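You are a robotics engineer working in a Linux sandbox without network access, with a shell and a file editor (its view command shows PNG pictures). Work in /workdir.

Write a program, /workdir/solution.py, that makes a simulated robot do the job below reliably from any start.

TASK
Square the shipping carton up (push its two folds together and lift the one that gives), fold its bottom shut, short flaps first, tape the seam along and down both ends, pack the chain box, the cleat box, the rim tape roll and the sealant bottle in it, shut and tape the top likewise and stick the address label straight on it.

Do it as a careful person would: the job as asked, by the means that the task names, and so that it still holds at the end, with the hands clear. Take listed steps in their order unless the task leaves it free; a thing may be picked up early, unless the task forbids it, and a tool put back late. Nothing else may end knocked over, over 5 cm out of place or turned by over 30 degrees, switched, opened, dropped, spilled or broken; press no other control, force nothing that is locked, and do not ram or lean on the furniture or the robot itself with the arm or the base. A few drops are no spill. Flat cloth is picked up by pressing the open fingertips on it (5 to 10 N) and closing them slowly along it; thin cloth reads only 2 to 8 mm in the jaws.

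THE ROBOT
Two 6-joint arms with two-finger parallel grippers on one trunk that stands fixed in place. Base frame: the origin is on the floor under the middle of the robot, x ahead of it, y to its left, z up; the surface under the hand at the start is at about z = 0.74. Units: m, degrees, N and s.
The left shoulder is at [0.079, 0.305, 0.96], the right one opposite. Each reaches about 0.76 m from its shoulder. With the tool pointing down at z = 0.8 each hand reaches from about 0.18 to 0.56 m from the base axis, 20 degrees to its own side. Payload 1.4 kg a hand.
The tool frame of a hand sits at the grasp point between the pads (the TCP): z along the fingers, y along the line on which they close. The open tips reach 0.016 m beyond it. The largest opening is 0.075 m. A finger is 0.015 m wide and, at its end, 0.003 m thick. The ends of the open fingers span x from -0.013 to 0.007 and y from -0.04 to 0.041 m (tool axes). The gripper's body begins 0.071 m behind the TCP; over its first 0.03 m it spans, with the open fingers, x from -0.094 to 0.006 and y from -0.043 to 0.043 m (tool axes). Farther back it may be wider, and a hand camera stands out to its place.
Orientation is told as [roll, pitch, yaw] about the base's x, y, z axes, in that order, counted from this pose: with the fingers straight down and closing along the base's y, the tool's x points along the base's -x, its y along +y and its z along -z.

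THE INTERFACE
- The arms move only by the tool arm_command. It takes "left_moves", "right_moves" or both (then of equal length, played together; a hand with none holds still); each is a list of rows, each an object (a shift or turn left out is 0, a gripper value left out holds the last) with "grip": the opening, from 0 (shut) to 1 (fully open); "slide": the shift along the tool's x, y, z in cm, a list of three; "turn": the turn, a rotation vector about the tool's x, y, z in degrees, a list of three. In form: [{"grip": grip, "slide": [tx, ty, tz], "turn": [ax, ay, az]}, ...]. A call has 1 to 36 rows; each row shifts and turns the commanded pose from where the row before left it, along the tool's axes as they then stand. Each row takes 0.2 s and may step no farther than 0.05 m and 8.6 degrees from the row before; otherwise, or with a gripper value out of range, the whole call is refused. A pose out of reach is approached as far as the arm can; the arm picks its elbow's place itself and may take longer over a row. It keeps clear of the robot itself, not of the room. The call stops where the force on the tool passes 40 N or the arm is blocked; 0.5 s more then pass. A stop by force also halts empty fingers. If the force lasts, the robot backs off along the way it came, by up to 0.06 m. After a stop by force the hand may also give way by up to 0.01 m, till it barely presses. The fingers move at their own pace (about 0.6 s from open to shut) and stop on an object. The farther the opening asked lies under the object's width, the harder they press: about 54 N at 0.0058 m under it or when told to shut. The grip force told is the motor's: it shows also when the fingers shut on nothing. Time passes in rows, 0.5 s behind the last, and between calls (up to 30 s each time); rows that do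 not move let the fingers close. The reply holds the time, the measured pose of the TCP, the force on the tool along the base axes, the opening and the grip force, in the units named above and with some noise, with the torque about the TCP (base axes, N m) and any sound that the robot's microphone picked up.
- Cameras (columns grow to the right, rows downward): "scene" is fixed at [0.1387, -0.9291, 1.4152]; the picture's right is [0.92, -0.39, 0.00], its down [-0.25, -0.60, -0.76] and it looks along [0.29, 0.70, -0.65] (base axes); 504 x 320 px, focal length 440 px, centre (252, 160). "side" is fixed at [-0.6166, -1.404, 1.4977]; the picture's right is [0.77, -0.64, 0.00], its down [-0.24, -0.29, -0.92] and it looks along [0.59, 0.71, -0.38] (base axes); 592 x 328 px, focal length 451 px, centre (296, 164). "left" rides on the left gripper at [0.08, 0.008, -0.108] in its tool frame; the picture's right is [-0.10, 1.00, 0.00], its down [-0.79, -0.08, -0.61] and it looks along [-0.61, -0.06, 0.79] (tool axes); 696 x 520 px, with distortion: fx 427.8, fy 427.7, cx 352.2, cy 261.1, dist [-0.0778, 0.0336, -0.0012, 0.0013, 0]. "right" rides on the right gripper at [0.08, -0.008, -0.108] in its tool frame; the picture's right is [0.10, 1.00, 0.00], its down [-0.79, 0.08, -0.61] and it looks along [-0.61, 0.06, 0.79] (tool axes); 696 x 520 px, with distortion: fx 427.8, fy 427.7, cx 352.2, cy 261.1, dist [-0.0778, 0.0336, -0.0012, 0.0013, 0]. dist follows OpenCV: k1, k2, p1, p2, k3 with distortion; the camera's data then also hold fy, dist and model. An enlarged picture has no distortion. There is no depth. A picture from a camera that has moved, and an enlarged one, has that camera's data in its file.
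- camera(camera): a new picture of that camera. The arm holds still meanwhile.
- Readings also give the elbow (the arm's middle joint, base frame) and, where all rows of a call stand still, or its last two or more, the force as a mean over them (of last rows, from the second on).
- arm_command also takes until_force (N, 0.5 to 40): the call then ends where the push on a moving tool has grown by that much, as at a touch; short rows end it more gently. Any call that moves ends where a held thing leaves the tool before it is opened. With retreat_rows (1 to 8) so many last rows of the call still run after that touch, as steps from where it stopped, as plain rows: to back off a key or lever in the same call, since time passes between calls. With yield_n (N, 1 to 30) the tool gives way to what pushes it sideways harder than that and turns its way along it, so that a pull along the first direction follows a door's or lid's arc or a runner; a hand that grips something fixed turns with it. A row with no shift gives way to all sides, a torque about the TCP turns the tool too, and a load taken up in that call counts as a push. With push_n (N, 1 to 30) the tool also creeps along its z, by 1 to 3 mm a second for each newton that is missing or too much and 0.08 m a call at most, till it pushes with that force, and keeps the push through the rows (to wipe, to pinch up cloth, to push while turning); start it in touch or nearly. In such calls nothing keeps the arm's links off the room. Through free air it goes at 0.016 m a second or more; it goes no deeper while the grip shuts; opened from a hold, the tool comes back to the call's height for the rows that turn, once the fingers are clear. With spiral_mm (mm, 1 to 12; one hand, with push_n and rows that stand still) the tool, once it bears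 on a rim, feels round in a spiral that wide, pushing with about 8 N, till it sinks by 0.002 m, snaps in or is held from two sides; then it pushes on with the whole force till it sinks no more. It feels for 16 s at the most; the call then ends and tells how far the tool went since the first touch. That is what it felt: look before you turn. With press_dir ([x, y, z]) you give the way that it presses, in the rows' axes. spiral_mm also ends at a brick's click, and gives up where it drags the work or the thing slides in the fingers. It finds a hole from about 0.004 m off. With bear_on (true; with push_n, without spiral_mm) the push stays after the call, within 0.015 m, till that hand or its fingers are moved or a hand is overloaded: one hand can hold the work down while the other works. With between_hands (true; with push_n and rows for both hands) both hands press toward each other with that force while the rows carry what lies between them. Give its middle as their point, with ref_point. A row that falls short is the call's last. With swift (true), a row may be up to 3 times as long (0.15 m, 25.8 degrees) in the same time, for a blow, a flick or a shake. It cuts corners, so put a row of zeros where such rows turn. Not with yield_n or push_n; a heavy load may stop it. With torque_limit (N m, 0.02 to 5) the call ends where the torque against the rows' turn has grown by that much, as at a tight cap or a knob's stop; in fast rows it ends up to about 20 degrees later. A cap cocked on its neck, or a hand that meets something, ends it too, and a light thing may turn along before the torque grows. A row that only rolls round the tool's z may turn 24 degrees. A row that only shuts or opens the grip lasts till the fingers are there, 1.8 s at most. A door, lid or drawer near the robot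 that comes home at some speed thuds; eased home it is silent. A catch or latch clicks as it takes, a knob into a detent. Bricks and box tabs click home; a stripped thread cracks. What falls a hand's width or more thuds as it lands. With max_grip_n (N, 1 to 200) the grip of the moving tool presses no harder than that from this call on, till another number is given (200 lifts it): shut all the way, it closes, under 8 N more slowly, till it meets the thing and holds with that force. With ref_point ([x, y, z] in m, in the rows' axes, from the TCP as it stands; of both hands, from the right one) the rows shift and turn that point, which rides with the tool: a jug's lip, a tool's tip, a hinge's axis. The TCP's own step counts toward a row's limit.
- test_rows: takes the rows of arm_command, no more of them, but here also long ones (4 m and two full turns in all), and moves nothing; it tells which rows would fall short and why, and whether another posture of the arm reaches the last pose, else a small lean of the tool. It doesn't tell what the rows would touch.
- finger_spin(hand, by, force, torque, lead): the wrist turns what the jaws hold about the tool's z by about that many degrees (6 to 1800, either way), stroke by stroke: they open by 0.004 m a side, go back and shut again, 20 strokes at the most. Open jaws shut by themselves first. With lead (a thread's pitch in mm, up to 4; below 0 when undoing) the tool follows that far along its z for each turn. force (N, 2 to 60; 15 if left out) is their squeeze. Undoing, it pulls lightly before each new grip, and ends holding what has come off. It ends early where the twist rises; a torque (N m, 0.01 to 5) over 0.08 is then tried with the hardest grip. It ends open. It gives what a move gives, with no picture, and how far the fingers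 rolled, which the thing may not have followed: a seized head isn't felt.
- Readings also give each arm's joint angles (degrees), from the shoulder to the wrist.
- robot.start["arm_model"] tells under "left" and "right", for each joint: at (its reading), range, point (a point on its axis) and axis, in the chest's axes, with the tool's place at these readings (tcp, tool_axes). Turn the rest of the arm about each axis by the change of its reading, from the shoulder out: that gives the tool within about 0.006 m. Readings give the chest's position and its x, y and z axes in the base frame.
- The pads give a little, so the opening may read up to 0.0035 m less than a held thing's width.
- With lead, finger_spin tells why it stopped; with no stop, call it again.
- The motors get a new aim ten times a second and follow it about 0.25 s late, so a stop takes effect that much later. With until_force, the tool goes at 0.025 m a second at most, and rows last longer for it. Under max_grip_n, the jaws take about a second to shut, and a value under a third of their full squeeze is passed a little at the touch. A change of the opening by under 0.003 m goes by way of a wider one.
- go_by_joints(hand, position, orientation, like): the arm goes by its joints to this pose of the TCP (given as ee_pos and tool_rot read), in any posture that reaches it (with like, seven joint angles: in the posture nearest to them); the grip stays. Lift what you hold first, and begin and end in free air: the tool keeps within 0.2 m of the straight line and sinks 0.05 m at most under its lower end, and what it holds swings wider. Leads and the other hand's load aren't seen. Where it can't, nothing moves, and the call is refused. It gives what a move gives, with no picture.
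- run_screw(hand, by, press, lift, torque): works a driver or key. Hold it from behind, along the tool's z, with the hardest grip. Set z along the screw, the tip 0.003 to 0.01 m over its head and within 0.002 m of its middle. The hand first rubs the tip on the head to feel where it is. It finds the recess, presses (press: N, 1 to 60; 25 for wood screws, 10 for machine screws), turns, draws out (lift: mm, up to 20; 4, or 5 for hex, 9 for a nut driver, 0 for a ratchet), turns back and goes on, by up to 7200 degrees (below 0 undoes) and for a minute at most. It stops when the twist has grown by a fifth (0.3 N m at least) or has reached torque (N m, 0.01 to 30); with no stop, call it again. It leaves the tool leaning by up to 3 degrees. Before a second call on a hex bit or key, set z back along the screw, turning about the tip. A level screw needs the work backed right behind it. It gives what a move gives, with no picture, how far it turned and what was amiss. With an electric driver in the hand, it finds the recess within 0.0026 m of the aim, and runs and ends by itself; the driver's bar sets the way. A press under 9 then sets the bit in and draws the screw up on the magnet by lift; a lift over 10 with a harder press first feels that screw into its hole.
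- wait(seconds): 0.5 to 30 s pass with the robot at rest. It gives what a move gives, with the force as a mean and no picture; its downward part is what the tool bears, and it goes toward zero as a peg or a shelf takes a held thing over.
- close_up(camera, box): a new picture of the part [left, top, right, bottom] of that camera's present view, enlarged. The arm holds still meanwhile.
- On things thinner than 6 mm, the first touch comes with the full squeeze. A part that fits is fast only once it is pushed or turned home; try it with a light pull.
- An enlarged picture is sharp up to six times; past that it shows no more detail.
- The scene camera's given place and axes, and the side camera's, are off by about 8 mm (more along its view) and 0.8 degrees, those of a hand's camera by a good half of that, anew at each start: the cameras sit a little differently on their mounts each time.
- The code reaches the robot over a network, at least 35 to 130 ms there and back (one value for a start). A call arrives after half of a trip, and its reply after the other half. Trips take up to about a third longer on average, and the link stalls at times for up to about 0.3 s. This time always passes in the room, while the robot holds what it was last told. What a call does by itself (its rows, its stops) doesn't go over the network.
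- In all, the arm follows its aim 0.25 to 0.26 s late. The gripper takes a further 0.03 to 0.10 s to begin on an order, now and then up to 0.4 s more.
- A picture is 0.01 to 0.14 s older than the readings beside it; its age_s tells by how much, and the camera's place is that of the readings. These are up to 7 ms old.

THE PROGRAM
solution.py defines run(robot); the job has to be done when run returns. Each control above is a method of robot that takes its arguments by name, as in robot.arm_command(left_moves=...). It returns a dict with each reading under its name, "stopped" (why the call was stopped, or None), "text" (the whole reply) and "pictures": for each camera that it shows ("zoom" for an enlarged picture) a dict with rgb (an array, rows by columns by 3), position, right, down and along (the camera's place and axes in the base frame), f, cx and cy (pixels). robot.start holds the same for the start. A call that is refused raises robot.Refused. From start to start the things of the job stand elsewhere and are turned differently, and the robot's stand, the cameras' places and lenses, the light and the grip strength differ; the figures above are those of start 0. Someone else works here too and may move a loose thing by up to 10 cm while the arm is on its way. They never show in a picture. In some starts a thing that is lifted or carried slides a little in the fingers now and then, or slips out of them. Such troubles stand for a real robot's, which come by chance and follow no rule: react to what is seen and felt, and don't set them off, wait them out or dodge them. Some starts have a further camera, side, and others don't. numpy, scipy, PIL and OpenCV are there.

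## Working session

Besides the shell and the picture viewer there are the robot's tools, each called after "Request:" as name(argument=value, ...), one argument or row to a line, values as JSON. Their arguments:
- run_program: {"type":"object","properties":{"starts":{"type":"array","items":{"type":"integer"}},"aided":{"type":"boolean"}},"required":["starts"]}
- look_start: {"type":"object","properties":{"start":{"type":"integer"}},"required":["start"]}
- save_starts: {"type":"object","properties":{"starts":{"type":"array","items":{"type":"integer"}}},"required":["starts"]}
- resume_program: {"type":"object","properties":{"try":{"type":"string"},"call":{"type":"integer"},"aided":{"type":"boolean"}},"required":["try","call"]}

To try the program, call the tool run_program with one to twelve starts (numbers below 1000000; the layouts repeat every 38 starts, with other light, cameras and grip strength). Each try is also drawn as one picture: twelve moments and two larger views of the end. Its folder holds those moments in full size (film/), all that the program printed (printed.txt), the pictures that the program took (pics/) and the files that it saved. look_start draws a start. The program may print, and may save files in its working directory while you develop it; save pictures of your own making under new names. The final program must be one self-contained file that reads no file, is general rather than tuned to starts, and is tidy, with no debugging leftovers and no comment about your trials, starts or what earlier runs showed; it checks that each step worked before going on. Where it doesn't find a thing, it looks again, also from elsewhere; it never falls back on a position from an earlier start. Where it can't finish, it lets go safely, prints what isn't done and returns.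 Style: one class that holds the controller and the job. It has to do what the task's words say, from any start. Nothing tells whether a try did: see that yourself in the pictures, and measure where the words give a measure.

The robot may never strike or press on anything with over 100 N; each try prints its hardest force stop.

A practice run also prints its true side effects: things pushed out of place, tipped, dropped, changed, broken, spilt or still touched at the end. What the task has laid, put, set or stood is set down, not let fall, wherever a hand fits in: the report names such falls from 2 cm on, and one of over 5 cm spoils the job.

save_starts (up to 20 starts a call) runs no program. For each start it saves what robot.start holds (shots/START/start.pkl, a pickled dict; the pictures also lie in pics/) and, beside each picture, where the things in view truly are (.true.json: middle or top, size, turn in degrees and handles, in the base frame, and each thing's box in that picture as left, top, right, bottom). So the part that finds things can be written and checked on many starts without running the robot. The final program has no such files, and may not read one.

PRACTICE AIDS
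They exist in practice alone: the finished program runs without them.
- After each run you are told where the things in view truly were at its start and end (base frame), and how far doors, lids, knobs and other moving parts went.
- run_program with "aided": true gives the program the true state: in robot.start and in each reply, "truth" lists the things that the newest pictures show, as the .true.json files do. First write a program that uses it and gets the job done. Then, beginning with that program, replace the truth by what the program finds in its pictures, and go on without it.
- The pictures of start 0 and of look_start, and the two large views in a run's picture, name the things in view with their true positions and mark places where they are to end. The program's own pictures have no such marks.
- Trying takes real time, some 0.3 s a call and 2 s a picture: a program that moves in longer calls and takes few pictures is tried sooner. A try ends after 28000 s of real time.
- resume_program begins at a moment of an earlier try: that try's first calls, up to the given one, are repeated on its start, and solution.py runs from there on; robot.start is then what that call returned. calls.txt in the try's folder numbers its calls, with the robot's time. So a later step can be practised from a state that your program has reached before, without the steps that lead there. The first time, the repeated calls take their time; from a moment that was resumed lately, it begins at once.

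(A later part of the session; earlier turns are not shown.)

```bash
cd /workdir; sed -n 520,1010p job.py
```

```text
        for _ in range(3):
            point, axes, force = self.goal[hand]
            miss = point - self.pose(hand)[0]
            if not within < np.linalg.norm(miss) < 0.03:
                break
            levers = self.levers(hand, self.joints(hand))[0]
            self.go(hand, point, axes, force + np.linalg.solve(levers.T @ (levers / STIFFNESS[:, None]), miss))

    def grip(self, hand, opening, **options):
        self.command(**{hand + '_moves': [{'grip': opening}]}, **options)

    def obstacles(self, *but):
        return stack(self.fixtures + TRUNK + [box for name, pose in self.things.items() if name not in but for box in bounds(name, pose)])

    def body(self, hand, opening=None):
        return np.vstack([hand_balls(self.opening(hand) if opening is None else opening), self.cargo[hand]])

    def balls(self, hand, q, body):
        return arm_balls(hand, q, body) + [*self.errors[hand][12:] / 1000, 0]

    def other_arm(self, hand):
        other = HANDS[hand == 'left']
        q = self.solve(other, *self.goal[other][:2])[0]
        return np.vstack([self.balls(other, q, self.body(other)), pillar(other, q)])

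    def room(self, hand, q, body, boxes, other):
        """How far the arm keeps from the boxes, from the other arm and from itself."""
        balls = self.balls(hand, q, body)
        return min(box_gaps(balls, boxes).min(), ball_gap(balls, other), ball_gap(balls[:len(body) + 3], pillar(hand, q)))

    def fit(self, hand, poses, body, boxes):
        """How well the hand fits at these poses: in millimetres of room or degrees of reach, whichever is less."""
        solved = [self.solve(hand, *pose[:2]) for pose in poses]
        margin = min(margin for _, margin in solved) - 4
        if margin < 0:
            return margin - 50
        return min(margin, *(box_gaps(self.balls(hand, q, body), boxes).min() * 1000 for q, _ in solved))

    def route(self, hand, end, opening):
        """Joint angles along a way from the hand's goal to the joint angles end that keeps clear of everything."""
        def room(q):
            return self.room(hand, q, body, boxes, other), forward(hand, q)[2]

        def clear(way, wanted):
            for q in way[self.random.permutation(len(way))]:
                gap, at = room(q)
                if gap < min(wanted, *(g - 0.002 + 0.25 * np.linalg.norm(at - p) for g, p in ends)):
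                    return False
            return True

        def through(knots):
            return np.vstack([np.linspace(a, b, 2 + int(np.abs((b - a) * SWAY).max() / 1.5))[1:] for a, b in zip(knots, knots[1:])])

        body, boxes, other = self.body(hand, opening), self.obstacles(), self.other_arm(hand)
        start = self.solve(hand, *self.goal[hand][:2])[0]
        ends = [room(start), room(end)]
        for wanted in (0.03, 0.015, 0.005):
            best, shortest = None, np.inf
            for attempt in range(1500):
                stops = [[], [0.5], [0.1, 0.9], [0.05, 0.5, 0.95]][attempt and 1 + attempt % 3]
                spread = min(0.03 * attempt + 2, 25) / SWAY
                knots = [start, *(np.clip(start + (end - start) * a + self.random.normal(0, spread * min(a, 1 - a) ** 0.5),
                                          LOW + [8, 8, 30, 8, 12, 8], HIGH - [8, 8, 8, 8, 12, 8]) for a in stops), end]
                length = np.linalg.norm(np.diff(knots, axis=0) * SWAY, axis=1).sum()
                if length < shortest and clear(through(knots), wanted):
                    best, shortest, found = through(knots), length, attempt
                if best is not None and (found == 0 or attempt > found + 150):
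                    break
            if best is not None:
                return best
        raise Trouble(f'the {hand} arm finds no clear way')

    def travel(self, hand, point, axes, grip=None, **options):
        """Goes through free air to this pose."""
        end, margin = self.solve(hand, np.asarray(point, float), axes)
        if margin < -3:
            raise Trouble(f'the {hand} arm cannot reach far enough')
        way = self.route(hand, end, None if grip is None else max(grip * 0.075, self.opening(hand)))
        self.move({hand: [self.place(hand, q) for q in way[::-2][::-1]]}, step=0.045, swing=8,
                  grip=None if grip is None else {hand: grip}, **options)
        if hand in self.adrift or np.linalg.norm(self.pose(hand)[0] - point) > 0.02:
            tcp, axes = self.sent[hand]
            self.call('go_by_joints', hand=hand, position=tcp.tolist(),
                      orientation=Rotation.from_matrix(axes @ DOWN).as_euler('xyz', degrees=True).tolist())
            self.adrift.discard(hand)

    def rest(self, hand):
        """Takes the hand off to its side, out of the other's way and out of the cameras' sight."""
        self.work_with(hand, TIP)
        point = np.array([0.05, 0.58 * SIDE[hand], 0.98])
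        if hand in self.adrift or np.linalg.norm(self.goal[hand][0] - point) > 0.01:
            self.travel(hand, point, tool(90 * SIDE[hand], 0, 0, 180))

    # ---- seeing ----

    def camera_place(self, view, errors=None):
        errors = self.errors[view.camera] if errors is None else errors
        if view.joints is None:
            return view.position + errors[6:9] / 1000, spin(errors[9:12]) @ view.axes
        _, _, tcp, axes = forward(view.camera, view.joints + errors[:6])
        return tcp + errors[12:] / 1000 + axes @ (view.position + errors[6:9] / 1000), axes @ spin(errors[9:12]) @ view.axes

    def view_of(self, camera, picture):
        """A picture made ready for measuring: its lens, its place, what the robot hides in it and its colours."""
        view = SimpleNamespace(
            camera=camera, rgb=picture['rgb'], position=np.array(picture['position']), joints=None,
            axes=Rotation.from_matrix(np.column_stack([picture[k] for k in ('right', 'down', 'along')])).as_matrix(),
            focal=np.array([picture['f'], picture.get('fy', picture['f'])]), centre=np.array([picture['cx'], picture['cy']]) - 0.5,
            distortion=picture.get('dist', [0] * 4)[:4], free=np.full(picture['rgb'].shape[:2], 255, np.uint8))
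        if camera in HANDS:
            tcp, axes = self.read_pose(camera)
            view.position, view.axes = (view.position - tcp) @ axes + self.mount[camera], axes.T @ view.axes
            for part in finger_shape(self.opening(camera))[0]:
                paint(view.free, pixels(view, (view.position, view.axes), part), 0)
            view.joints, view.free = inverse(camera, tcp, axes)[0], cv2.erode(view.free, np.ones((9, 9)))
            view.free[round(len(view.free) * 0.77):] = 0
        place = self.camera_place(view)
        rim = np.array([place[1] @ heading(a) for a in range(0, 360, 45)])
        for hand in set(HANDS) - {camera}:
            q = self.joints(hand)
            balls = self.balls(hand, q, hand_balls(self.opening(hand)))
            for group in *np.split(balls, [15, 30, 42, 46, 51, 53]), *np.split(pillar(hand, q)[[0, 1, 1, -1]], 2):
                group = group[(group[:, :3] - place[0]) @ place[1][:, 2] > 0.02]
                if len(group):
                    paint(view.free, pixels(view, place, (group[:, None, :3] + (group[:, 3, None, None] + 0.008) * rim).reshape(-1, 3)), 0)
        logs = np.log(cv2.GaussianBlur(view.rgb.astype(np.float32), (0, 0), 0.7) + 5)
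        tint = np.array([logs[..., 0] - logs[..., 1], logs[..., 2] - logs[..., 1]])
        grey = (np.hypot(*tint) < 0.27) & (view.free > 0) & (logs[..., 1] > 3.7) & (logs.max(2) < 5.5)
        view.tint = (tint - np.median(tint[:, grey], axis=1)[:, None, None] if grey.any() else tint).astype(np.float16)
        spots = pixels(view, place, block(np.arange(0.32, 0.58, 0.005), np.arange(-0.6, 0.5, 0.005), [TABLE]))[None]
        table = sample(view.rgb, spots)[sample(grey.astype(np.uint8), spots) > 0]
        view.brightness = float(np.median(table if len(table) > 50 else view.rgb))
        return view

    def search(self, name, guess, views, reach, turns):
        """The pose near a guess, shifted within reach and turned, at which the thing's colours match the views best."""
        corners = solids(name, guess)[0]
        size = np.linalg.norm(corners - guess[:3], axis=1).max()
        cell = max(size / 25, 0.003)
        height, half = (corners[:, 2].max() * 2 + corners[:, 2].min()) / 3, int((size * 1.5 + 0.02) / cell)
        steps = np.arange(-half - int(reach / cell), half + int(reach / cell) + 1) * cell
        plane = block(guess[0] + steps, guess[1] + steps, [height]).reshape(len(steps), -1, 3)
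        scores, witnesses = np.zeros((len(turns), len(steps) - 2 * half, len(steps) - 2 * half)), 2
        shapes = [solids(name, np.r_[guess[:3], guess[3] + by, guess[4:]]) for by in turns]
        for view in views:
            place = self.camera_place(view)
            spots = pixels(view, place, plane)
            free = sample(view.free, spots) > 200
            seen = (sample(colour_map(view, SHAPES[name][0]), spots) - 0.3) * free
            witnesses = witnesses + cv2.blur(free.astype(np.float32), (half, half))[half:-half, half:-half]
            for score, (corners, parts) in zip(scores, shapes if free.any() else []):
                rays = corners - place[0]
                shadow = place[0] + rays * (height - place[0][2]) / np.minimum(rays[:, 2:], -0.02)
                image = render((2 * half + 1,) * 2, (shadow - guess[:3])[:, 1::-1] / cell + half, corners, parts, place[0])
                inside = (image == 2).astype(np.float32)
                around = np.maximum(cv2.dilate(inside, np.ones((7, 7))), image == 1) - inside
                weights = inside / max(inside.sum(), 1) - 0.8 * around / max(around.sum(), 1)
                score += cv2.matchTemplate(seen.astype(np.float32), weights.astype(np.float32), cv2.TM_CCORR)
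        k, i, j = np.unravel_index((scores / witnesses).argmax(), scores.shape)
        return np.r_[guess[0] + steps[i + half], guess[1] + steps[j + half], guess[2], guess[3] + turns[k], guess[4:]]

    def search_card(self, guess, views, reach):
        """The pose near a guess at which the leaning card's foot and sides stand out best."""
        steps, turns, scores = np.arange(-reach, reach, 0.01), range(-15, 16, 5), 0
        places = guess[:3] + block(steps, steps, [0])
        for view, (out, sign) in itertools.product(views, ((-0.009, 1), (0.009, -1))):
            white = (colour_map(view, 'white') - 0.5) * (view.free > 0)
            rim = np.vstack([block([-out], np.linspace(-0.2, 0.2, 8), [0]), block((0.02, 0.06, 0.1, 0.14), (0.21 + out, -0.21 - out), [0])])
            rims = np.vstack([rim @ axes_of(np.r_[NONE, by, guess[4:]]).T for by in turns])
            scores = scores + sign * sample(white, pixels(view, self.camera_place(view), places[:, None] + rims))
        i, k = divmod(scores.reshape(-1, len(rim)).sum(1).argmax(), len(turns))
        return np.r_[places[i], turns[k], guess[4:]]

    def sight(self, name, pose, view, reach, boxes):
        """Finds the thing's outline in a view, within reach (metres) of where this pose would put it and not behind the boxes."""
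        place = self.camera_place(view)
        corners, parts = solids(name, pose)
        spots = pixels(view, place, corners)
        scale = view.focal[0] / np.linalg.norm(pose[:3] - place[0])
        image = render(view.free.shape, spots, corners, parts, place[0])
        pieces = [(0, 1, 0.5)]
        for a, b, _ in (part for part in parts if part[2]):
            hull = a + cv2.convexHull(spots[a:b].astype(np.float32), returnPoints=False)[:, 0]
            for i, j in zip(hull, np.roll(hull, -1)):
                count = int(min(np.linalg.norm(spots[j] - spots[i]) / 7 + 0.7, 60))
                pieces += [(i, j, (k + 0.5) / count) for k in range(count)]
        first, second, share = (np.array(column) for column in zip(*pieces))
        mix = np.zeros((len(share), len(corners)))
        mix[range(len(share)), first], mix[range(len(share)), second] = 1 - share, share
        at, normals = pixels(view, place, mix @ corners), (spots[second] - spots[first]) @ [[0, -1], [1, 0]]
        normals /= np.linalg.norm(normals, axis=1, keepdims=True) + 1e-9
        span = max(reach * scale, 2.5)
        steps = np.arange(-int(2 * span) - 4, int(2 * span) + 5) / 2
        lines = at[:, None] + normals[:, None] * steps[:, None]
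        shown = sample(image, at[:, None] + normals[:, None] * [[-1.5], [2]]) == 2
        free = sample(view.free, lines) > 250
        visible = shown[:, 0] & ~shown[:, 1] & free[:, np.abs(steps) <= 3].all(1)
        if boxes and visible.any():
            visible[visible] = ~hidden(mix[visible] @ corners, place[0], boxes)
        if not visible.any():
            return SimpleNamespace(view=view, at=[], visible=0)
        slope = -gaussian_filter1d(sample(colour_map(view, SHAPES[name][0]), lines), 2, axis=1, order=1, mode='nearest')
        slope *= cv2.erode(free.astype(np.uint8), np.ones((1, 7))) * (np.abs(steps) <= span)
        best = np.clip((slope * np.exp(-0.5 * (steps / span) ** 2)).argmax(1), 2, len(steps) - 3)
        peak = np.take_along_axis(slope, best[:, None] + np.arange(-2, 3), 1).clip(1e-9) ** 2
        found = visible & (peak[:, 2] > 0.035 ** 2)
        at = at + normals * (steps[best] + peak @ np.arange(-2, 3) / peak.sum(1) / 2)[:, None]
        return SimpleNamespace(view=view, place=place, mix=mix[found], at=at[found], normals=normals[found], visible=visible.sum(),
                               noise=max(span / 5, 0.001 * scale, 0.7))

    def adjust(self, fits, cameras=()):
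        """Fits the poses of things, and the models of these cameras, to the outlines seen; notes how sure and how good each fit is."""
        def misses(values):
            *poses, rest = np.split(values, ends)
            errors = dict(zip(cameras, rest.reshape(-1, 15)))
            places = {key: self.camera_place(view, errors[view.camera]) for key, view in views.items() if view.camera in errors}
            shapes = [solids(fit.name, pose)[0] for fit, pose in zip(fits, poses)]
            return [np.concatenate([NONE[:0], *(((pixels(s.view, places.get(id(s.view), s.place), s.mix @ corners) - s.at) * s.normals).sum(1)
                                                / s.noise for s in fit.sights if len(s.at))]) for fit, corners in zip(fits, shapes)]

        views, ends = {id(s.view): s.view for fit in fits for s in fit.sights}, np.cumsum([len(fit.pose) for fit in fits])
        values = np.concatenate([fit.pose for fit in fits] + [self.errors[camera] for camera in cameras])
        usual = np.concatenate([fit.guess for fit in fits] + [np.zeros(15 * len(cameras))])
        spread = np.concatenate([fit.doubt for fit in fits] + [ARM_DOUBT if camera in HANDS else FIXED_DOUBT for camera in cameras])
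        units = np.diag(spread)[spread > 0]
        for lenience in (30, 8, 3, 1.5) if cameras and len(fits) == 1 else (3, 1.5):
            miss = np.concatenate(misses(values))
< truncated lines 228-258 >
...rray([0.05, 0.05, 0, 10, 0, 0]), sights=[])
        for view in views:
            own = self.search(flat.name, pose, [view], 0.06, range(-10, 11, 2))
            own = self.refine(flat.name, own, np.array([0.02, 0.02, 0.01, 3, 3, 3]), [view], (0.02, 0.012, 0.006, 0.003))
            flat.sights += own.sights * bool(own.share > 0.55)
        self.adjust([flat], tuple(self.errors))
        self.look_again(flat, views, 0.005)
        self.adjust([flat], tuple(self.errors))
        return flat

    def recalibrate(self, views):
        """Makes the models of the arms and cameras agree on all things in these views."""
        fits = [SimpleNamespace(name=name, pose=pose, guess=pose, doubt=doubt_of(name, pose)) for name, pose in self.things.items()]
        for reach in (0.008, 0.005, 0.004):
            for fit in fits:
                self.look_again(fit, views, reach)
            self.adjust(fits, tuple(self.errors))
        self.things = {fit.name: fit.pose for fit in fits}
        self.goal = {hand: (*self.pose(hand), NONE) for hand in HANDS}

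    # ---- looking for things ----

    def picture(self, hand):
        return self.view_of(hand, self.call('camera', camera=hand)['pictures'][hand])

    def overviews(self, points):
        """Enlarged pictures of these points from the fixed cameras."""
        views = []
        for camera in sorted(set(self.lenses) - set(HANDS)):
            lens = self.lenses[camera]
            spots, size = pixels(lens, self.camera_place(lens), points), np.array(lens.free.shape[::-1])
            if ((spots > 0) & (spots < size)).all(1).any():
                half = size * np.clip(1.25 * max(np.ptp(spots, axis=0) / size), 0.2, 1) / 2
                middle = np.clip((spots.max(0) + spots.min(0)) / 2, half, size - half)
                box = np.r_[middle - half, middle + half].round().astype(int).tolist()
                views.append(self.view_of(camera, self.call('close_up', camera=camera, box=box)['pictures']['zoom']))
        return views

    def peer(self, hand, points, others=(), but=None):
        """Pictures these points from a place that is clear of everything and unlike those of the other views."""
        lens, body, other = self.lenses[hand], self.body(hand, 0.075), self.other_arm(hand)
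        boxes, screens, middle = self.obstacles(), self.obstacles(but), (points.max(0) + points.min(0)) / 2
        now, taken = self.solve(hand, *self.goal[hand][:2])[0], [view.joints for view in others if view.camera == hand]
        near, options = 0.17 + 0.4 * np.linalg.norm(np.ptp(points, axis=0)), []
        for slant, bearing, roll, tilt, distance in self.random.uniform([0, 0, 0, 8, near], [60, 360, 360, 22, near + 0.15], (1500, 5)):
            ray = heading(bearing) * sin(slant) - Z * cos(slant)
            eye, camera = middle - ray * distance, frame(ray, heading(roll)) @ turn(X, -tilt)
            axes = camera @ lens.axes.T
            pose = eye + axes @ (self.point[hand] - lens.position), axes
            q, margin = self.solve(hand, *pose)
            if margin > 10:
                shown = (sample(lens.free, pixels(lens, (eye, camera), points)[None]) > 0).mean()
                novelty = min([70, *(np.linalg.norm((q - old) * SWAY ** 0.5) for old in taken)])
                options.append((shown + 0.008 * novelty - 0.0015 * np.linalg.norm((q - now) * SWAY), q, pose, eye))
        best = None, -np.inf
        for worth, q, pose, eye in sorted(options, key=lambda option: -option[0]):
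            if worth > best[1] and self.room(hand, q, body, boxes, other) > 0.045:
                worth -= hidden(points + Z * 0.005, eye, screens).mean() + (ball_gap(np.linspace([*middle, 0.03], [*eye, 0], 12), other) < 0)
                best = max(best, (pose, worth), key=lambda option: option[1])
        if best[0] is None:
            return []
        self.travel(hand, *best[0], grip=1)
        return [self.picture(hand)]

    def find(self, name, views, guesses, reach=0.12, swing=180):
        """Looks for a thing in these views, around the guesses at its pose, and notes where it is; tells whether it was found."""
        fits = []
        for guess in guesses:
            doubt = doubt_of(name, guess)
            if name == 'card':
                searched = self.search_card(guess, views, reach)
            else:
                searched = self.search(name, guess, views, reach, range(-swing, swing + 1, 6) if doubt[3] else [0])
                searched = self.search(name, searched, views, 0.04, range(-6, 7, 3) if doubt[3] else [0])
            starts = [guess, searched] + [searched + np.r_[NONE, 180, 0, 0]] * (swing >= 90) if name.endswith('box') else [guess, searched]
            fits += [self.refine(name, start, doubt, views) for start in starts]
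        best = max(fits, key=lambda fit: fit.share - (fit.unsure > 0.003))
        if best.share < 0.55 or best.unsure > 0.003:
            return False
        self.things[name] = best.pose
        return True

    def look_for(self, name, guesses=None, swing=180):
        """Finds a thing that may have moved, from more and more places."""
        guesses, views = guesses or [self.things[name]], []
        points = solids(name, guesses[0])[0]
        points = points[::len(points) // 30 + 1]
        hands = ['right'] if name == 'tape gun' else HANDS if 'carton' in name else [HANDS[bool(guesses[0][1] < -0.1)]]
        for hand in set(HANDS) - set(hands):
            self.rest(hand)
        for attempt in range(4):
            around = points + (points - guesses[0][:3]) * [1, 1, 0] * attempt * 0.04 / np.abs(points - guesses[0][:3]).max()
            for hand in hands:
                views += self.peer(hand, around, views, name)
            if attempt % 2 == 0:
                views += self.overviews(around)
            if views and self.find(name, views, guesses, 0.12 + 0.1 * attempt, swing):
                return self.things[name]
        raise Trouble(f'the {name} is not to be found')

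    def glance(self, name, hand):
        """Finds a thing once more from where the hand is about to take it, and gives that as a turn and a shift of the hand."""
        before = self.things[name]
        fit = self.refine(name, before, doubt_of(name, before) / 4, [self.picture(hand)])
        if fit.share < 0.5 and fit.visible > 15:
            raise Trouble(f'the {name} is not where it was')
        after = self.things[name] = fit.pose
        turned = turn(Z, after[3] - before[3])
        return lambda point, axes: (np.r_[after[:2], before[2]] + turned @ (point - before[:3]), turned @ axes)

    def check_unmoved(self, name):
        """Makes sure that the carton is still there, now that the hands have come."""
        pose = self.things[name]
        fit = self.refine(name, pose, doubt_of(name, pose) / 3, [self.picture(hand) for hand in HANDS] + self.overviews(solids(name, pose)[0]))
        if fit.share < 0.4 or np.linalg.norm(fit.pose[:2] - pose[:2]) > 0.008:
            raise Trouble(f'the {name} is not where it was')

    def map_table(self, views):
        """Finds the table's front edge, and how far each spot of it is from things that are none of the job's."""
        cells = block(np.arange(0, 1, CELL), np.arange(-0.8, 0.8, CELL), [TABLE]).reshape(round(1 / CELL), -1, 3)
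        bare, steps = np.zeros(cells.shape[:2], bool), []
        for view in views:
            spots = pixels(view, self.camera_place(view), cells)
            seen = sample(view.free, spots) > 250
            logs = np.log(sample(view.rgb, spots) + 5.)
            tint = np.hypot(*(sample(part.astype(np.float32), spots) for part in view.tint))
            bare |= seen & (tint < 0.1) & (np.abs(logs.mean(2) - np.log(view.brightness + 5) + 0.1) < 0.35)
            steps.append(np.where(seen[2:] & seen[:-2], np.abs(logs[2:] - logs[:-2]).max(2).clip(0, 0.25), np.nan))
        steps, rows = np.array(steps), np.arange(round(0.1 / CELL), round(0.36 / CELL))
        self.front = (1 + rows[(np.nansum(steps, (0, 2)) / (np.isfinite(steps).sum((0, 2)) + 100))[rows].argmax()]) * CELL
        boxes = stack(box for name, pose in self.things.items() for box in bounds(name, pose))
        known = np.array([box_gaps(np.insert(row + Z * 0.01, 3, 0.02, axis=1), boxes) < 0 for row in cells])
        bare = cv2.morphologyEx((bare | known | (cells[..., 0] < self.front + 0.015)).astype(np.uint8), cv2.MORPH_CLOSE, np.ones((3, 3)))
        self.bare = cv2.distanceTransform(bare, cv2.DIST_L2, 5) * CELL

    def clutter_gap(self, balls):
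        """How far those of the balls that are low over the table keep from other people's things."""
        low = balls[balls[:, 2] - balls[:, 3] < TABLE + 0.035]
        return (sample(self.bare, (low[None, :, 1::-1] + [0.8, 0]) / CELL)[0] - low[:, 3]).min() if len(low) else 1

    def survey(self):
        """Pictures the table from many places, calibrates the arms and cameras, and finds everything."""
        if not self.lenses:
            for hand in HANDS:
                self.find_fingers(hand, self.robot.start['pictures'][hand])
            self.lenses = {camera: self.view_of(camera, picture) for camera, picture in self.robot.start['pictures'].items()}
        self.things, self.fixtures, views = {}, [TABLE_TOP], list(self.lenses.values())
        flat = self.search('flat carton', np.array([0.45, -0.2, TABLE, -90, 0, 0]), views, 0.25, range(-60, 61, 6))
        corners = solids('flat carton', flat)[0][::3]
        card = np.array([corners[:, 0].max(), flat[1] - 0.05, TABLE, 0, -60, 0])
        self.fixtures = [(TABLE_TOP[0] + Z * 0.08, *TABLE_TOP[1:]), *(bounds('card', card + np.r_[Y * y, NONE])[0] for y in (-0.2, 0.2, 0.6))]
        self.rest('left')
        for _ in range(5):
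            views += self.peer('right', corners, views)
        for _ in range(2):
            views += self.peer('right', block((0.33, 0.63), flat[1] - np.array([0.25, 0.45]), [TABLE]), views)
        self.rest('right')
        views += self.overviews(corners) + self.overviews(block((0.3, 0.8), (-0.6, 0.4), (TABLE, TABLE + 0.1)))
        for _ in range(4):
            views += self.peer('left', corners, views)
        for y in (0.2, 0.3, 0.4, 0.5):
            views += self.peer('left', block((0.3, 0.45, 0.6), flat[1] + y + np.array([-0.1, 0.1]), [TABLE]), views)
        self.fixtures = [TABLE_TOP]
        fit = self.calibrate(flat, views)
        if fit.share < 0.5:
            raise Trouble('the flat carton is not to be found')
        self.things['flat carton'], self.goal = fit.pose, {hand: (*self.pose(hand), NONE) for hand in HANDS}
        guesses = {'card': (card + np.r_[0.04, np.zeros(5)], 0.2, 0), 'tape gun': ([0.48, flat[1] - 0.4, TABLE + 0.029, 0, 0, 0], 0.2, 180),
                   'address label': ([0.55, flat[1] + 0.3, TABLE + 0.075, -90, 0, 0], 0.22, 60),
                   **{name: ([0.45, flat[1] + 0.3, TABLE + half[2], 0, 0, 0], 0.26, 90) for name, (half, _, _) in GOODS.items()}}
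        for name, (guess, reach, swing) in guesses.items():
            if not self.find(name, views, [np.array(guess)], reach, swing):
                self.look_for(name, [np.array(guess)], swing)
        self.recalibrate(views)
        self.fixtures += bounds('card', np.r_[self.things['card'][:3] + Y * CARD_SPACING, card[3:]])
        self.map_table(views)

    # ---- the carton ----

    @property
    def carton(self):
        """The standing carton: the middle of its top, and the bearing of its seam."""
        pose = self.things['carton']
        return np.r_[pose[:2], TABLE + pose[6] + WALL] + heading(pose[3] + 90) * pose[8], pose[3]

    def look_at_carton(self):
        return self.look_for('carton', swing=30)

    def square(self):
        """Pushes the flat carton's folds together till the right one rises, and bends it on so that it springs back square."""
        def leaning(hand, lean):
            return tool(flat[3] + 90, *lean, 180 + 20 * SIDE[hand])

        def left_at(force, lean, back=0., up=0.):
            return (start - along * (0.109 + back) + Z * (0.003 + up), leaning('left', lean), (along * force - Z * (4 + force / 3)) * (up == 0))

        def right_at(angle, lean, force=NONE, back=0., up=0.):
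            return (start + along * (0.105 + 0.15 * cos(angle) + back) + Z * (0.0105 - 0.005 * min(angle / 8, 1) + 0.15 * sin(angle) + up),
                    turn(across, -0.1 * min(angle, 90)) @ leaning('right', lean), force)

        def best_lean(hand, sideways, pushing, *others):
            def worth(lean):
                point, axes, force = pushing(lean)
                trail = np.degrees(self.levers(hand, self.solve(hand, point, axes)[0])[0] @ force / STIFFNESS)
                return (min(self.fit(hand, [pose(lean) for pose in others], body, boxes), 8) - abs(lean[0] - 10) / 15
                        - 2 * max(np.abs(trail).max() - 13, 0) - abs(lean[1]) / 30)

            return max((worth(lean), lean) for lean in itertools.product(range(-15, 46, 5), sideways))

        def push(angle, force):
            """Presses the folds together; the arms bend more than they tell, so the right one is aimed farther in."""
            way = unit(along * (0.21 + 0.15 * cos(angle)) + Z * 0.15 * sin(angle))
            self.move({'left': [left_at(force * way @ along, left)],
                       'right': [right_at(angle, right, lift - way * force, -0.006 - 0.0007 * force, touch)]}, step=0.008 if angle else 0.002)
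            return np.linalg.norm(self.pose('right')[0] - self.pose('left')[0])

        flat = self.look_for('flat carton', swing=30)
        along, across = heading(flat[3]), heading(flat[3] + 90)
        body, boxes, options = hand_balls(0), self.obstacles('flat carton'), []
        for hand in HANDS:
            self.work_with(hand, CORNER * [1, -SIDE[hand], 1])
        for aside in (-0.04, -0.015, 0.015, 0.04):
            start = np.r_[flat[:2], TABLE] + across * aside
            left = best_lean('left', (26, 32, 38), lambda lean: left_at(19, lean), lambda lean: left_at(0, lean, 0.005, 0.01))
            right = best_lean('right', range(-55, -20, 5), lambda lean: right_at(0, lean, -along * 19),
                              lambda lean: right_at(0, lean, NONE, 0.01, 0.002), lambda lean: right_at(70, lean), lambda lean: right_at(140, lean))
            options.append((left[0] + right[0] - 30 * abs(aside), aside, left[1], right[1]))
        _, aside, left, right = max(options)
        start = np.r_[flat[:2], TABLE] + across * aside
        wall = np.insert(flat[:3] + block([-0.105], np.linspace(-0.12, 0.12, 13), [0]) @ axes_of(flat).T, 3, 0.008, axis=1)
        wall = np.vstack([wall + np.r_[(Z - along) * height, 0] for height in np.linspace(0.03, 0.11, 9)])
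        slide = next((by for by in np.arange(0, 0.08, 0.01) if box_gaps(wall + np.r_[along * by, 0], boxes).min() > 0.002), 0.08)
        self.travel('left', *left_at(0, left, 0.003, 0.03)[:2], grip=0, max_grip_n=200)
        self.travel('right', *right_at(0, right, NONE, 0.01, 0.03)[:2], grip=0, max_grip_n=200)
```

```bash
cd /workdir; sed -n 1010,1482p job.py
```

```text
        self.travel('right', *right_at(0, right, NONE, 0.01, 0.03)[:2], grip=0, max_grip_n=200)
        self.check_unmoved('flat carton')
        self.move({'left': [left_at(0, left, 0.002, 0.01), left_at(0, left, 0.002)],
                   'right': [right_at(0, right, NONE, 0.01, 0.005), right_at(0, right, -Z * 2.5, 0.01, -0.0105 - 0.006 * sin(right[1]))]}, step=0.004)
        touch = self.pose('right')[0][2] - self.goal['right'][0][2] + self.random.uniform(-0.0015, 0.0015) * bool(self.failures)
        self.go('right', *right_at(0, right, NONE, 0.005, touch))
        self.settle('right', 0.001)
        lift = self.goal['right'][2] * Z
        shut = [push(0, force) for force in (1, 7, 13, 19)][-1]
        if shut < 0.325:
            raise Trouble('a fingertip has slipped over its fold')
        for angle, force in ((8, 19), (16, 18), (25, 15), (36, 12), (48, 9.5)):
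            span = push(angle, force)
        if not shut - 0.06 < span < shut - 0.015:
            for angle in (25, 0):
                push(angle, 8)
            raise Trouble('the carton does not open')
        for angle, force in ((64, 7), (80, 5.5)):
            push(angle, force)
        if slide:
            raised = left_at(5, left, 0, 0.012)
            start = start + along * slide
            self.move({'left': [raised, left_at(7, left, 0, 0.012)], 'right': [self.goal['right'], right_at(80, right, self.goal['right'][2], -0.01)]},
                      step=0.006)
        push(100, 4.5)
        del self.things['flat carton']
        self.things['carton'] = np.r_[start + across * (0.128 - aside) + Z * (SHORT + BOARD / 2), flat[3] + 180, 0, -90, FLAP, 4, 0, 0, 0, 0, 0]
        start = start - along * 0.006
        self.move({'left': [left_at(2, left, -0.006)], 'right': [right_at(100, right, -along - Z * 5)]}, step=0.008)
        self.move({'left': [left_at(0, left, -0.005, 0.003), left_at(0, left, 0.015, 0.03), left_at(0, left, 0.055, 0.12)]}, step=0.015)
        self.rest('left')
        self.move({'right': [right_at(110, right, -Z * 5), right_at(120, right, -Z * 4), right_at(135, right, -along - Z * 3)]}, step=0.006)
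        for angle in (145, 153, 160):
            self.go('right', *right_at(angle, right, -along - Z * 2.5), step=0.006)
            if self.pose('right')[0][2] < right_at(132, right)[0][2]:
                break
        self.call('wait', seconds=4)
        self.move({'right': [right_at(130, right, -Z * 1.2), right_at(100, right, -Z * 0.8)]}, step=0.006)
        self.go('right', *right_at(95, right, NONE, 0, 0.04))
        self.work_with('right', TIP)

    def stand_up(self):
        """Pinches the upper flap of the lying carton and stands the carton on the spot."""
        def way(side, first):
            poses = []
            for a, b, lift, tilt, pitch in STANDING_UP:
                along = heading(bearing + (SEAM - 90 - bearing) * b)
                axes = frame(along * cos(max(pitch, first)) - Z * sin(max(pitch, first)), cross(along, Z) * side)
                at = (start + (end - start) * a + along * (width * sin(tilt) - length * cos(tilt))
                      + Z * (lift + length * sin(tilt) + width * cos(tilt)))
                poses.append((at - (axes[:, 2] if tilt else along) * 0.048, axes))
            return [(poses[0][0] - poses[0][1][:, 2] * 0.06, poses[0][1]), *poses]

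        lying = self.look_at_carton()
        if abs(lying[7]) > 20:
            raise Trouble('the carton is not square')
        width, length, bearing = 2 * SHORT, lying[6] + WALL, wrap(lying[3] - 90)
        start, end = np.r_[lying[:2], TABLE + 0.001] - heading(lying[3]) * SHORT * sin(lying[7]), SPOT - heading(SEAM - 90) * SHORT
        self.rest('left')
        self.work_with('right', NONE)
        poses = max((way(side, first) for first in (30, 35, 40, 45) for side in (1, -1)), key=lambda w: min(self.margin('right', w), 8))
        self.travel('right', *poses[0], grip=0.8)
        self.check_unmoved('carton')
        self.go('right', *poses[1], step=0.012)
        self.grip('right', 0, max_grip_n=200)
        self.things['carton'] = np.r_[SPOT, SEAM, 0, 0, lying[6:]]
        self.move({'right': poses[2:]}, step=0.015, swing=4)
        self.grip('right', 0.45)
        self.shift('right', -self.goal['right'][1][:, 2] * 0.055)
        self.work_with('right', TIP)

    def lay_down(self):
        """Takes the carton between two fingertips, off its middle, so that it swings onto its side as it is lifted."""
        def pivot(hand, across, height, force, away=0.):
            out = heading(seam) * SIDE[hand]
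            return (centre + heading(seam - 90) * across + Z * height + out * (LONG + 0.004 + away),
                    tool(seam, *PIVOT_LEANS[hand]), -out * force)

        standing = self.look_at_carton()
        centre, seam = np.r_[self.carton[0][:2], TABLE], standing[3]
        self.rest('right')
        for hand in HANDS:
            self.travel(hand, *pivot(hand, -0.04, 0.118, 0, 0.025)[:2], grip=0)
        self.check_unmoved('carton')
        self.move({hand: [pivot(hand, *stage) for stage in LAYING_DOWN] for hand in HANDS}, step=0.007)
        self.things['carton'] = np.r_[centre + heading(seam - 90) * 0.093 + Z * (SHORT + BOARD / 2), seam, 0, -90, np.zeros(7)]

    def hinge(self, hand, long):
        """Middle of the hinge of this hand's long or short flap, and the way outwards there."""
        top, seam = self.carton
        out = heading(seam - 90 * long) * SIDE[hand]
        return top - Z * 0.004 * (not long) + out * (SHORT if long else LONG), out

    def on_flap(self, hand, long, angle, force=0., away=0.004, radius=0.057):
        """Pose and force of a fingertip on the outside of this hand's long or short flap."""
        seam = self.carton[1]
        hinge, out = self.hinge(hand, long)
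        along, normal = Z * cos(angle) - out * sin(angle), out * cos(angle) + Z * sin(angle)
        aside = heading(seam - 90) * 0.005 * (not long)
        return (hinge + aside + along * radius + normal * away,
                tool(seam, *blend((LONG_LEANS if long else SHORT_LEANS)[hand], angle)), -normal * force)

    def fold(self, long, hands, last):
        """Folds flaps step by step, pushing as hard as they need. A hand without a flap backs the wall across from it."""
        extra = dict.fromkeys(hands, 0)
        for angle in (0, 10, 20, 29, *np.linspace(40, last, last // 14)):
            usual = (6.5 if long else 4.7) * min(angle / 22, 1)
            for _ in range(6):
                ways = {hand: [self.on_flap(hand, long, angle, usual + extra[hand])] for hand in hands}
                for backer in set(HANDS) - set(hands):
                    out = self.hinge(backer, long)[1]
                    ways[backer] = [self.on_flap(backer, long, 0, ways[hands[0]][0][2] @ out, radius=-0.012)]
                self.move(ways, step=0.008)
                lags = []
                for hand in hands:
                    lag, missing = self.lag(hand, self.on_flap(hand, long, angle, 1)[2])
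                    extra[hand] = np.clip(extra[hand] + missing, -min(usual, 2), 7 * (angle > 0))
                    lags.append(lag)
                if max(lags) < 0.005 or angle == 0:
                    break
            else:
                raise Trouble('a flap does not give')
        self.call('wait', seconds=9)
        rest = 0.6 * last
        self.move({hand: [*(self.on_flap(hand, long, rest + (last - rest) * a, usual * a) for a in (0.75, 0.5, 0.25, 0)),
                          self.on_flap(hand, long, rest - 8, away=0.014)] for hand in hands}, step=0.012)
        for hand in hands:
            self.things['carton'][9 + FLAPS.index((hand, long))] = rest
        for backer in set(HANDS) - set(hands):
            self.go(backer, *self.on_flap(backer, long, 0, away=0.03, radius=0)[:2])

    def fold_short_flaps(self):
        self.look_at_carton()
        self.rest('right')
        for hand in HANDS:
            self.travel(hand, *self.on_flap(hand, False, 0, away=0.022)[:2], grip=0, max_grip_n=200)
        self.check_unmoved('carton')
        self.fold(False, HANDS, 148)

    def fold_long_flaps(self):
        self.look_at_carton()
        self.rest('right')
        for hand, backer in (HANDS, HANDS[::-1]):
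            self.travel(hand, *self.on_flap(hand, True, 0, away=0.022)[:2], grip=0)
            self.travel(backer, *self.on_flap(backer, True, 0, away=0.022, radius=-0.012)[:2], grip=0)
            self.fold(True, [hand], 88)

    # ---- the goods ----

    @staticmethod
    def hold(name, pose, yaw, lean, offset=0., sideways=0):
        """Pose of the fingertips that hold one of the goods by its top."""
        half, _, depth = GOODS[name]
        depth += 0.01 * (abs(sin(sideways)) - max(sin(lean), 0))
        return np.r_[pose[:2], TABLE + 2 * half[2] - depth] + heading(yaw) * offset, tool(yaw, lean, sideways, 0)

    @staticmethod
    def yaws(name, pose):
        """The ways that the hand may be turned to take one of the goods."""
        half = GOODS[name][0]
        return range(0, 360, 15) if half[0] == half[1] else pose[3] + np.array([0, 180])

    def grasps(self, hand, name, pose, styles, boxes):
        """The best way for a hand to take one of the goods at a pose: its worth, its style, the jaws' opening and the hand's pose."""
        options = []
        for play in (0.018, 0.01):
            opening = 2 * GOODS[name][0][1] + play
            body = hand_balls(opening)
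            for style, yaw in itertools.product(styles, self.yaws(name, pose)):
                at, axes = self.hold(name, pose, yaw, *style)
                room = self.fit(hand, [(at, axes), (at + Z * 0.05, axes)], body, boxes)
                if room > -50:
                    room = min(room, 1000 * self.clutter_gap(self.balls(hand, self.solve(hand, at, axes)[0], body)) + 3)
                options.append((min(room, 6) + 200 * (play - 0.018) - abs(style[2]) / 10 - abs(style[0]) / 40, style, opening, (at, axes)))
        return max(options, key=lambda option: option[0])

    def packing_grasp(self, name, pose, boxes):
        return self.grasps('right', name, pose, [(PACKING[name][2], PACKING[name][4], 0)], boxes)

    def any_grasp(self, name):
        """The hand that takes one of the goods best, and its grasp."""
        styles, boxes = list(itertools.product((-30, -15, 0, 15), [0], (0, -15, 15, -30, 30))), self.obstacles(name)
        return max(((hand, self.grasps(hand, name, self.things[name], styles, boxes)) for hand in HANDS), key=lambda way: way[1][0])

    def carry(self, hand, name, opening, take, put, over, fall):
        """Takes one of the goods at one pose and sets it down at another, coming in from over it."""
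        half, weight, _ = GOODS[name]
        self.rest(HANDS[hand == 'left'])
        self.travel(hand, take[0] + Z * 0.05, take[1], grip=opening / 0.075)
        take = self.glance(name, hand)(*take)
        self.go(hand, take[0] + Z * 0.022, take[1], step=0.012)
        self.settle(hand)
        self.shift(hand, -Z * 0.022, step=0.008)
        self.grip(hand, 0, max_grip_n=25)
        if abs(self.opening(hand) - 2 * half[1] + 0.001) > 0.008:
            raise Trouble(f'the {name} is not in the jaws as it should be')
        balls = goods_balls(name, self.things[name])
        self.cargo[hand] = np.c_[TIP + (balls[:, :3] - take[0]) @ take[1], balls[:, 3]]
        self.load[hand] = weight, self.cargo[hand][:, :3].mean(0)
        pose = self.things.pop(name)
        try:
            self.go(hand, take[0] + Z * 0.06, step=0.015)
            self.travel(hand, put[0] + Z * over, put[1])
            self.settle(hand)
            self.shift(hand, -Z * (over - fall - 0.015), step=0.012)
            self.settle(hand)
            self.shift(hand, -Z * 0.015, step=0.006)
        finally:
            point, axes = self.pose(hand)
            self.things[name] = np.r_[(point + axes @ (self.load[hand][1] - TIP))[:2], pose[2],
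                                      pose[3] + azimuth(axes[:, 1]) - azimuth(take[1][:, 1]), pose[4:]]
            self.load[hand], self.cargo[hand] = (0, NONE), np.zeros((0, 4))
        self.move({hand: [self.goal[hand]]}, grip={hand: (self.opening(hand) + 0.009) / 0.075})
        self.go(hand, put[0] + Z * over, step=0.012)
        self.rest(hand)

    def set_aside(self, name, zones, worth):
        """Moves one of the goods to the free place outside the zones that is worth most."""
        hand, (_, (lean, _, _), opening, take) = self.any_grasp(name)
        boxes, height = self.obstacles(name), GOODS[name][0][2]
        others = [part[1:] for part in boxes]
        places = []
        for x, y, yaw in block(np.arange(self.front + 0.035, 0.6, 0.02), np.arange(-0.4, 0.5, 0.02), np.arange(0, 180, 30)):
            pose = np.array([x, y, TABLE + height, yaw, 0, 0])
            balls = goods_balls(name, pose)
            room = min(box_gaps(balls, others).min(), self.clutter_gap(balls))
            if room > 0.012 and balls[:, 0].min() > self.front + 0.005 and (not zones or box_gaps(balls, stack(zones)).min() > 0.008):
                places.append((200 * min(room, 0.04) + worth(pose), pose))
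        best = -np.inf, None, None
        for merit, pose in sorted(places, key=lambda place: -place[0]):
            if merit + 4 > best[0]:
                room, _, _, put = self.grasps(hand, name, pose, [(lean, 0, 0)], boxes)
                if room > 0 and not zones:
                    room = min(room, self.packing_grasp(name, pose, boxes)[0])
                if room > 0:
                    best = max(best, (merit + room, pose, put), key=lambda option: option[0])
        if best[1] is None:
            raise Trouble(f'there is no free place for the {name}')
        self.carry(hand, name, opening, take, best[2], 0.06, 0.001)

    def clear(self):
        """Moves the goods that lie where the carton is to be worked on."""
        def zones(name):
            flat, reach = self.things['flat carton'], 0.03 + 2 * GOODS[name][0][2]
            return [(SPOT, turn(Z, SEAM), np.array([0.185, 0.15, 0.3])),
                    (flat[:3] + heading(flat[3]) * 0.075, axes_of(flat), np.array([0.18 + reach, 0.135, 0.3]))]

        for _ in range(2 * len(GOODS)):
            names = [name for name in GOODS if box_gaps(goods_balls(name, self.things[name]), stack(zones(name))).min() < 0]
            if not names:
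                return
            name = max(names, key=lambda name: self.any_grasp(name)[1][0])
            start = self.look_for(name)
            self.set_aside(name, zones(name), lambda pose: 30 * min(np.linalg.norm(pose[:2] - HANDOVER[:2]), 0.12)
                           - 10 * np.linalg.norm(pose[:2] - start[:2]))
            self.look_for(name)
        raise Trouble('the table cannot be cleared')

    def pack(self, name):
        along, across, lean, camera, offset = PACKING[name]
        self.look_at_carton()
        for _ in range(3):
            worth, _, opening, take = self.packing_grasp(name, self.look_for(name), self.obstacles(name))
            if worth > -1:
                break
            self.set_aside(name, [], lambda pose: -10 * np.linalg.norm(pose[:2] - HANDOVER[:2]))
        else:
            raise Trouble(f'the right hand cannot get at the {name}')
        top, seam = self.carton
        place = top + heading(seam) * along + heading(seam - 90) * across - heading(seam + camera) * offset
        at, axes = self.hold(name, place, seam + camera, lean, offset)
        self.carry('right', name, opening, take, (at + Z * 0.008, axes), 0.185, 0.004 if name == 'sealant bottle' else 0.028)
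        del self.things[name]

    # ---- the tape gun ----

    def gun_grasp(self, pose):
        """The hand's pose on the handle of the lying gun; the jaws turn the gun by what the wrist falls short of."""
        for extra in (0, 4, 8, 12, 16, 20, 24):
            at, axes = pose[:3] + turn(Z, pose[3]) @ GUN_GRASP, turn(Z, pose[3] + extra) @ GUN_HOLD
            if self.margin('right', [(at, axes), (at - axes[:, 2] * 0.08, axes)]) > 6:
                break
        return at, axes

    def take_gun(self):
        lying = self.look_for('tape gun')
        if self.gun_home is None:
            self.gun_home = lying
        self.work_with('right', NONE)
        at, axes = self.gun_grasp(np.r_[lying[:2], TABLE + 0.029, lying[3:]])
        self.travel('right', at - axes[:, 2] * 0.08, axes, grip=1)
        at, axes = self.glance('tape gun', 'right')(at, axes)
        self.go('right', at - axes[:, 2] * 0.03, axes, step=0.015)
        self.settle('right')
        self.shift('right', axes[:, 2] * 0.03, step=0.01)
        self.grip('right', 0, max_grip_n=200)
        if abs(self.opening('right') - 0.021) > 0.006:
            raise Trouble('the tape gun is not in the jaws as it should be')
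        del self.things['tape gun']
        self.load['right'] = 4.5, (X * 0.02 - GUN_GRASP) @ GUN_HOLD
        self.cargo['right'] = np.c_[(GUN_BALLS[:, :3] - GUN_GRASP) @ GUN_HOLD, GUN_BALLS[:, 3]]
        self.work_with('right', (ROLLER - GUN_GRASP) @ GUN_HOLD)
        self.go('right', self.goal['right'][0] + Z * 0.1, step=0.015)

    def gun_at(self, along, up, tilt, force=NONE):
        """Pose of the roller over the seam, from the middle of the carton's top; the handle leads by tilt."""
        top, seam = self.carton
        way = heading(seam)
        x, y = -Z * cos(tilt) - way * sin(tilt), Z * sin(tilt) - way * cos(tilt)
        return top + Z * (up + GUN_SAG) + way * along, np.column_stack([x, y, cross(x, y)]) @ GUN_HOLD, force

    def put_gun_back(self):
        self.work_with('right', NONE)
        at, axes = self.gun_grasp(np.r_[self.gun_home[:2], TABLE + 0.029, self.gun_home[3:]])
        self.travel('right', at + Z * 0.07, axes)
        self.go('right', at + Z * 0.015, step=0.01)
        self.go('right', at, step=0.005)
        self.load['right'], self.cargo['right'] = (0, NONE), np.zeros((0, 4))
        self.things['tape gun'] = self.gun_home
        self.go('right', at)
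        self.grip('right', 1)
        self.shift('right', -axes[:, 2] * 0.08)
        self.work_with('right', TIP)

    def hold_down(self):
        """Presses both long flaps shut with the open fingers of the left hand, near the far end of the seam."""
        top, seam = self.carton
        at, axes = top + Z * 0.0015 + heading(seam) * 0.065, tool(seam, -40, 0, 0)
        self.travel('left', at + Z * 0.075, axes, grip=0.7)
        self.move({'left': [(at + Z * up, axes, -Z * force) for up, force in ((0.035, 0), (0.02, 5), (0.01, 9), (0, 14))]}, step=0.005)
        if self.pose('left')[0][2] > at[2] + 0.012:
            raise Trouble('the long flaps do not lie flat')
        self.things['carton'][11:] = 90

    def roll(self, *stages):
        """Leads the roller through places (along, up, tilt), pressing with (forward, downward) newtons."""
        way = heading(self.carton[1])
        self.move({'right': [self.gun_at(along, up, tilt, way * forward - Z * down)
                             for along, up, tilt, forward, down in stages]}, step=0.004)

    def tape(self):
        """Tapes the seam from low on the near end to low on the far end, while the left hand holds the carton."""
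        self.look_at_carton()
        self.take_gun()
        self.hold_down()
        way = heading(self.carton[1])
        self.travel('right', *self.gun_at(-0.145, -0.05, 15)[:2])
        self.roll((-0.13, -0.05, 15, 0, 0), (-0.1185, -0.05, 15, 0, 0), (-0.1185, -0.05, 15, 4, 0))
        self.call('wait', seconds=1)
        self.heard = ''
        self.roll((-0.1185, -0.003, 15, 4, 0), (-0.118, 0.014, 15, 2, 0), (-0.1, 0.0135, 15, 1, 5), (-0.03, 0.0135, 15, 0, 5))
        if 'rip' not in self.heard:
            raise Trouble('the tape has not stuck')
        at, axes, _ = self.goal['left']
        self.move({'left': [(at, axes), (at + Z * 0.03, axes), (at + Z * 0.04 + way * 0.06, axes)]}, step=0.01)
        at, axes, force = self.on_flap('left', True, 90, 12, radius=0.02)
        at = at - way * 0.02
        self.travel('left', at + Z * 0.05 + heading(self.carton[1] - 90) * 0.1, axes, grip=0)
        self.roll((0.03, 0.0135, 30, 0, 5), (0.1, 0.0135, 50, 0, 5))
        self.travel('left', at + Z * 0.03, axes)
        self.move({'left': [(at, axes), (at, axes, force)]}, step=0.006)
        self.roll((0.112, 0.0125, 50, 0, 3), (0.126, 0.008, 50, 0, 0), (0.128, -0.008, 50, 0, 0), (0.122, -0.008, 50, -3, 0),
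                  (0.122, -0.072, 50, -3, 0))
        self.roll((0.122, -0.072, 20, -3, 0))
        if 'snap' not in self.heard:
            raise Trouble('the tape is not cut')
        self.roll((0.15, -0.06, 15, 0, 0), (0.17, -0.03, 15, 0, 0))
        self.move({'left': [(at, axes), (at + Z * 0.05, axes)]}, step=0.01)
        self.rest('left')
        self.put_gun_back()

    # ---- the label ----

    def label(self):
        """Peels the label off by its loose end, lays it along the seam on one flap and presses it on."""
        def pinch(way, pitch, side):
            return frame(way * cos(pitch) - Z * sin(pitch), cross(way, Z) * side)

        def ways(pitch, side):
            peel, lay = pinch(ahead, pitch, side), pinch(-way, pitch, side)
            return ([(fed[:3] - ahead * back + Z * up, peel) for back, up in PEELING],
                    [(place + way * along + Z * up, lay) for along, up in LAYING])

        self.look_at_carton()
        fed = self.look_for('address label', swing=60)
        top, seam = self.carton
        ahead, way = heading(fed[3] + 90), heading(seam)
        place = top + Z * 0.0015 + heading(seam - 90) * 0.037
        body, boxes = self.body('left', 0.03), self.obstacles('address label', 'carton')
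        peel, lay = max((ways(pitch, side) for pitch in (35, 42, 28, 49) for side in (1, -1)),
                        key=lambda poses: min(self.fit('left', sum(poses, []), body, boxes), 4))
        self.travel('left', *peel[0], grip=0.4)
        shifted = self.glance('address label', 'left')
        peel = [shifted(*pose) for pose in peel]
        self.go('left', *peel[1], step=0.008)
        self.settle('left')
        self.shift('left', peel[2][0] - peel[1][0], step=0.005)
        self.grip('left', 0, max_grip_n=200)
        self.move({'left': peel[3:]}, step=0.005)
        self.cargo['left'] = np.array([[*(TIP + Z * 0.03), 0.045], [*(TIP + Z * 0.06), 0.045]])
        self.travel('left', *lay[0])
        self.cargo['left'] = np.zeros((0, 4))
        self.settle('left')
        self.move({'left': [(*pose, self.goal['left'][2]) for pose in lay[1:]]}, step=0.004)
        dabbing = tool(seam, 25, 18, 150)
        self.travel('right', place - way * 0.005 + Z * 0.03, dabbing, grip=0, max_grip_n=200)
        self.move({'right': [(place - way * 0.005 + Z * 0.003, dabbing), (place - way * 0.005, dabbing, -Z * 5)]}, step=0.005)
        self.grip('left', 0.12)
        self.shift('left', way * 0.025 + Z * 0.008, step=0.004)
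        self.shift('left', way * 0.04 + Z * 0.04, step=0.01)
        self.rest('left')
        for along, across in block((0, 0.042, -0.042), (-0.022, 0.022), [0])[:, :2]:
            at = place + way * along + heading(seam - 90) * across
            self.move({'right': [(self.goal['right'][0] + Z * 0.015, dabbing), (at + Z * 0.015, dabbing), (at, dabbing),
                                 (at, dabbing, -Z * 6)]}, step=0.006)
            self.call('wait', seconds=0.5)
        self.go('right', at + Z * 0.04, step=0.01)
        stuck = self.look_for('loose label', [np.r_[place, seam + 90, 0, 0]], 30)
        if abs(wrap(stuck[3] - seam - 90, 180)) > 8:
            raise Trouble('the label is askew')

    # ---- the job ----

    def let_go(self):
        """Eases off, puts down what the hands hold and takes them away."""
        for hand in HANDS:
            point, axes, force = self.goal[hand]
            self.go(hand, point, axes, step=0.01)
        if self.load['right'][0] > 4 and self.opening('right') > 0.01:
            self.rest('left')
            self.put_gun_back()
        for hand in HANDS:
            self.load[hand], self.cargo[hand] = (0, NONE), np.zeros((0, 4))
            self.work_with(hand, TIP)
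            if self.reading[hand + '_grasp_force'] > 3 and self.opening(hand) > 0.001:
                self.grip(hand, min(self.opening(hand) / 0.075 + 0.2, 1))
            self.shift(hand, -self.goal[hand][1][:, 2] * 0.04, step=0.01)
        for hand in HANDS:
            self.rest(hand)

    def steps(self):
        return [('look over the table', self.survey), ('make room', self.clear), ('square the carton up', self.square),
                ('stand it on its head', self.stand_up), ('fold the short bottom flaps', self.fold_short_flaps),
                ('fold the long bottom flaps', self.fold_long_flaps), ('tape the bottom', self.tape),
                ('lay the carton down', self.lay_down), ('stand it on its bottom', self.stand_up),
                *((f'pack the {name}', functools.partial(self.pack, name)) for name in GOODS),
                ('fold the short top flaps', self.fold_short_flaps), ('fold the long top flaps', self.fold_long_flaps),
                ('tape the top', self.tape), ('stick the label on', self.label)]

    def attempt(self, title, step):
        """Tries a step a few times; tells whether it is done."""
        for self.failures in range(4):
            try:
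                step()
                return True
            except Trouble as trouble:
                print(f'Trying to {title}: {trouble}')
            with contextlib.suppress(Trouble):
                self.let_go()
        return False

    def run(self):
        steps = self.steps()
        while steps and self.attempt(*steps[0]):
            steps.pop(0)
        for hand in HANDS:
            with contextlib.suppress(Trouble):
                self.rest(hand)
        print('Not done: ' + ', '.join(title for title, _ in steps) if steps else 'The carton is packed, taped and labelled.')


def run(robot):
    Packer(robot).run()
```

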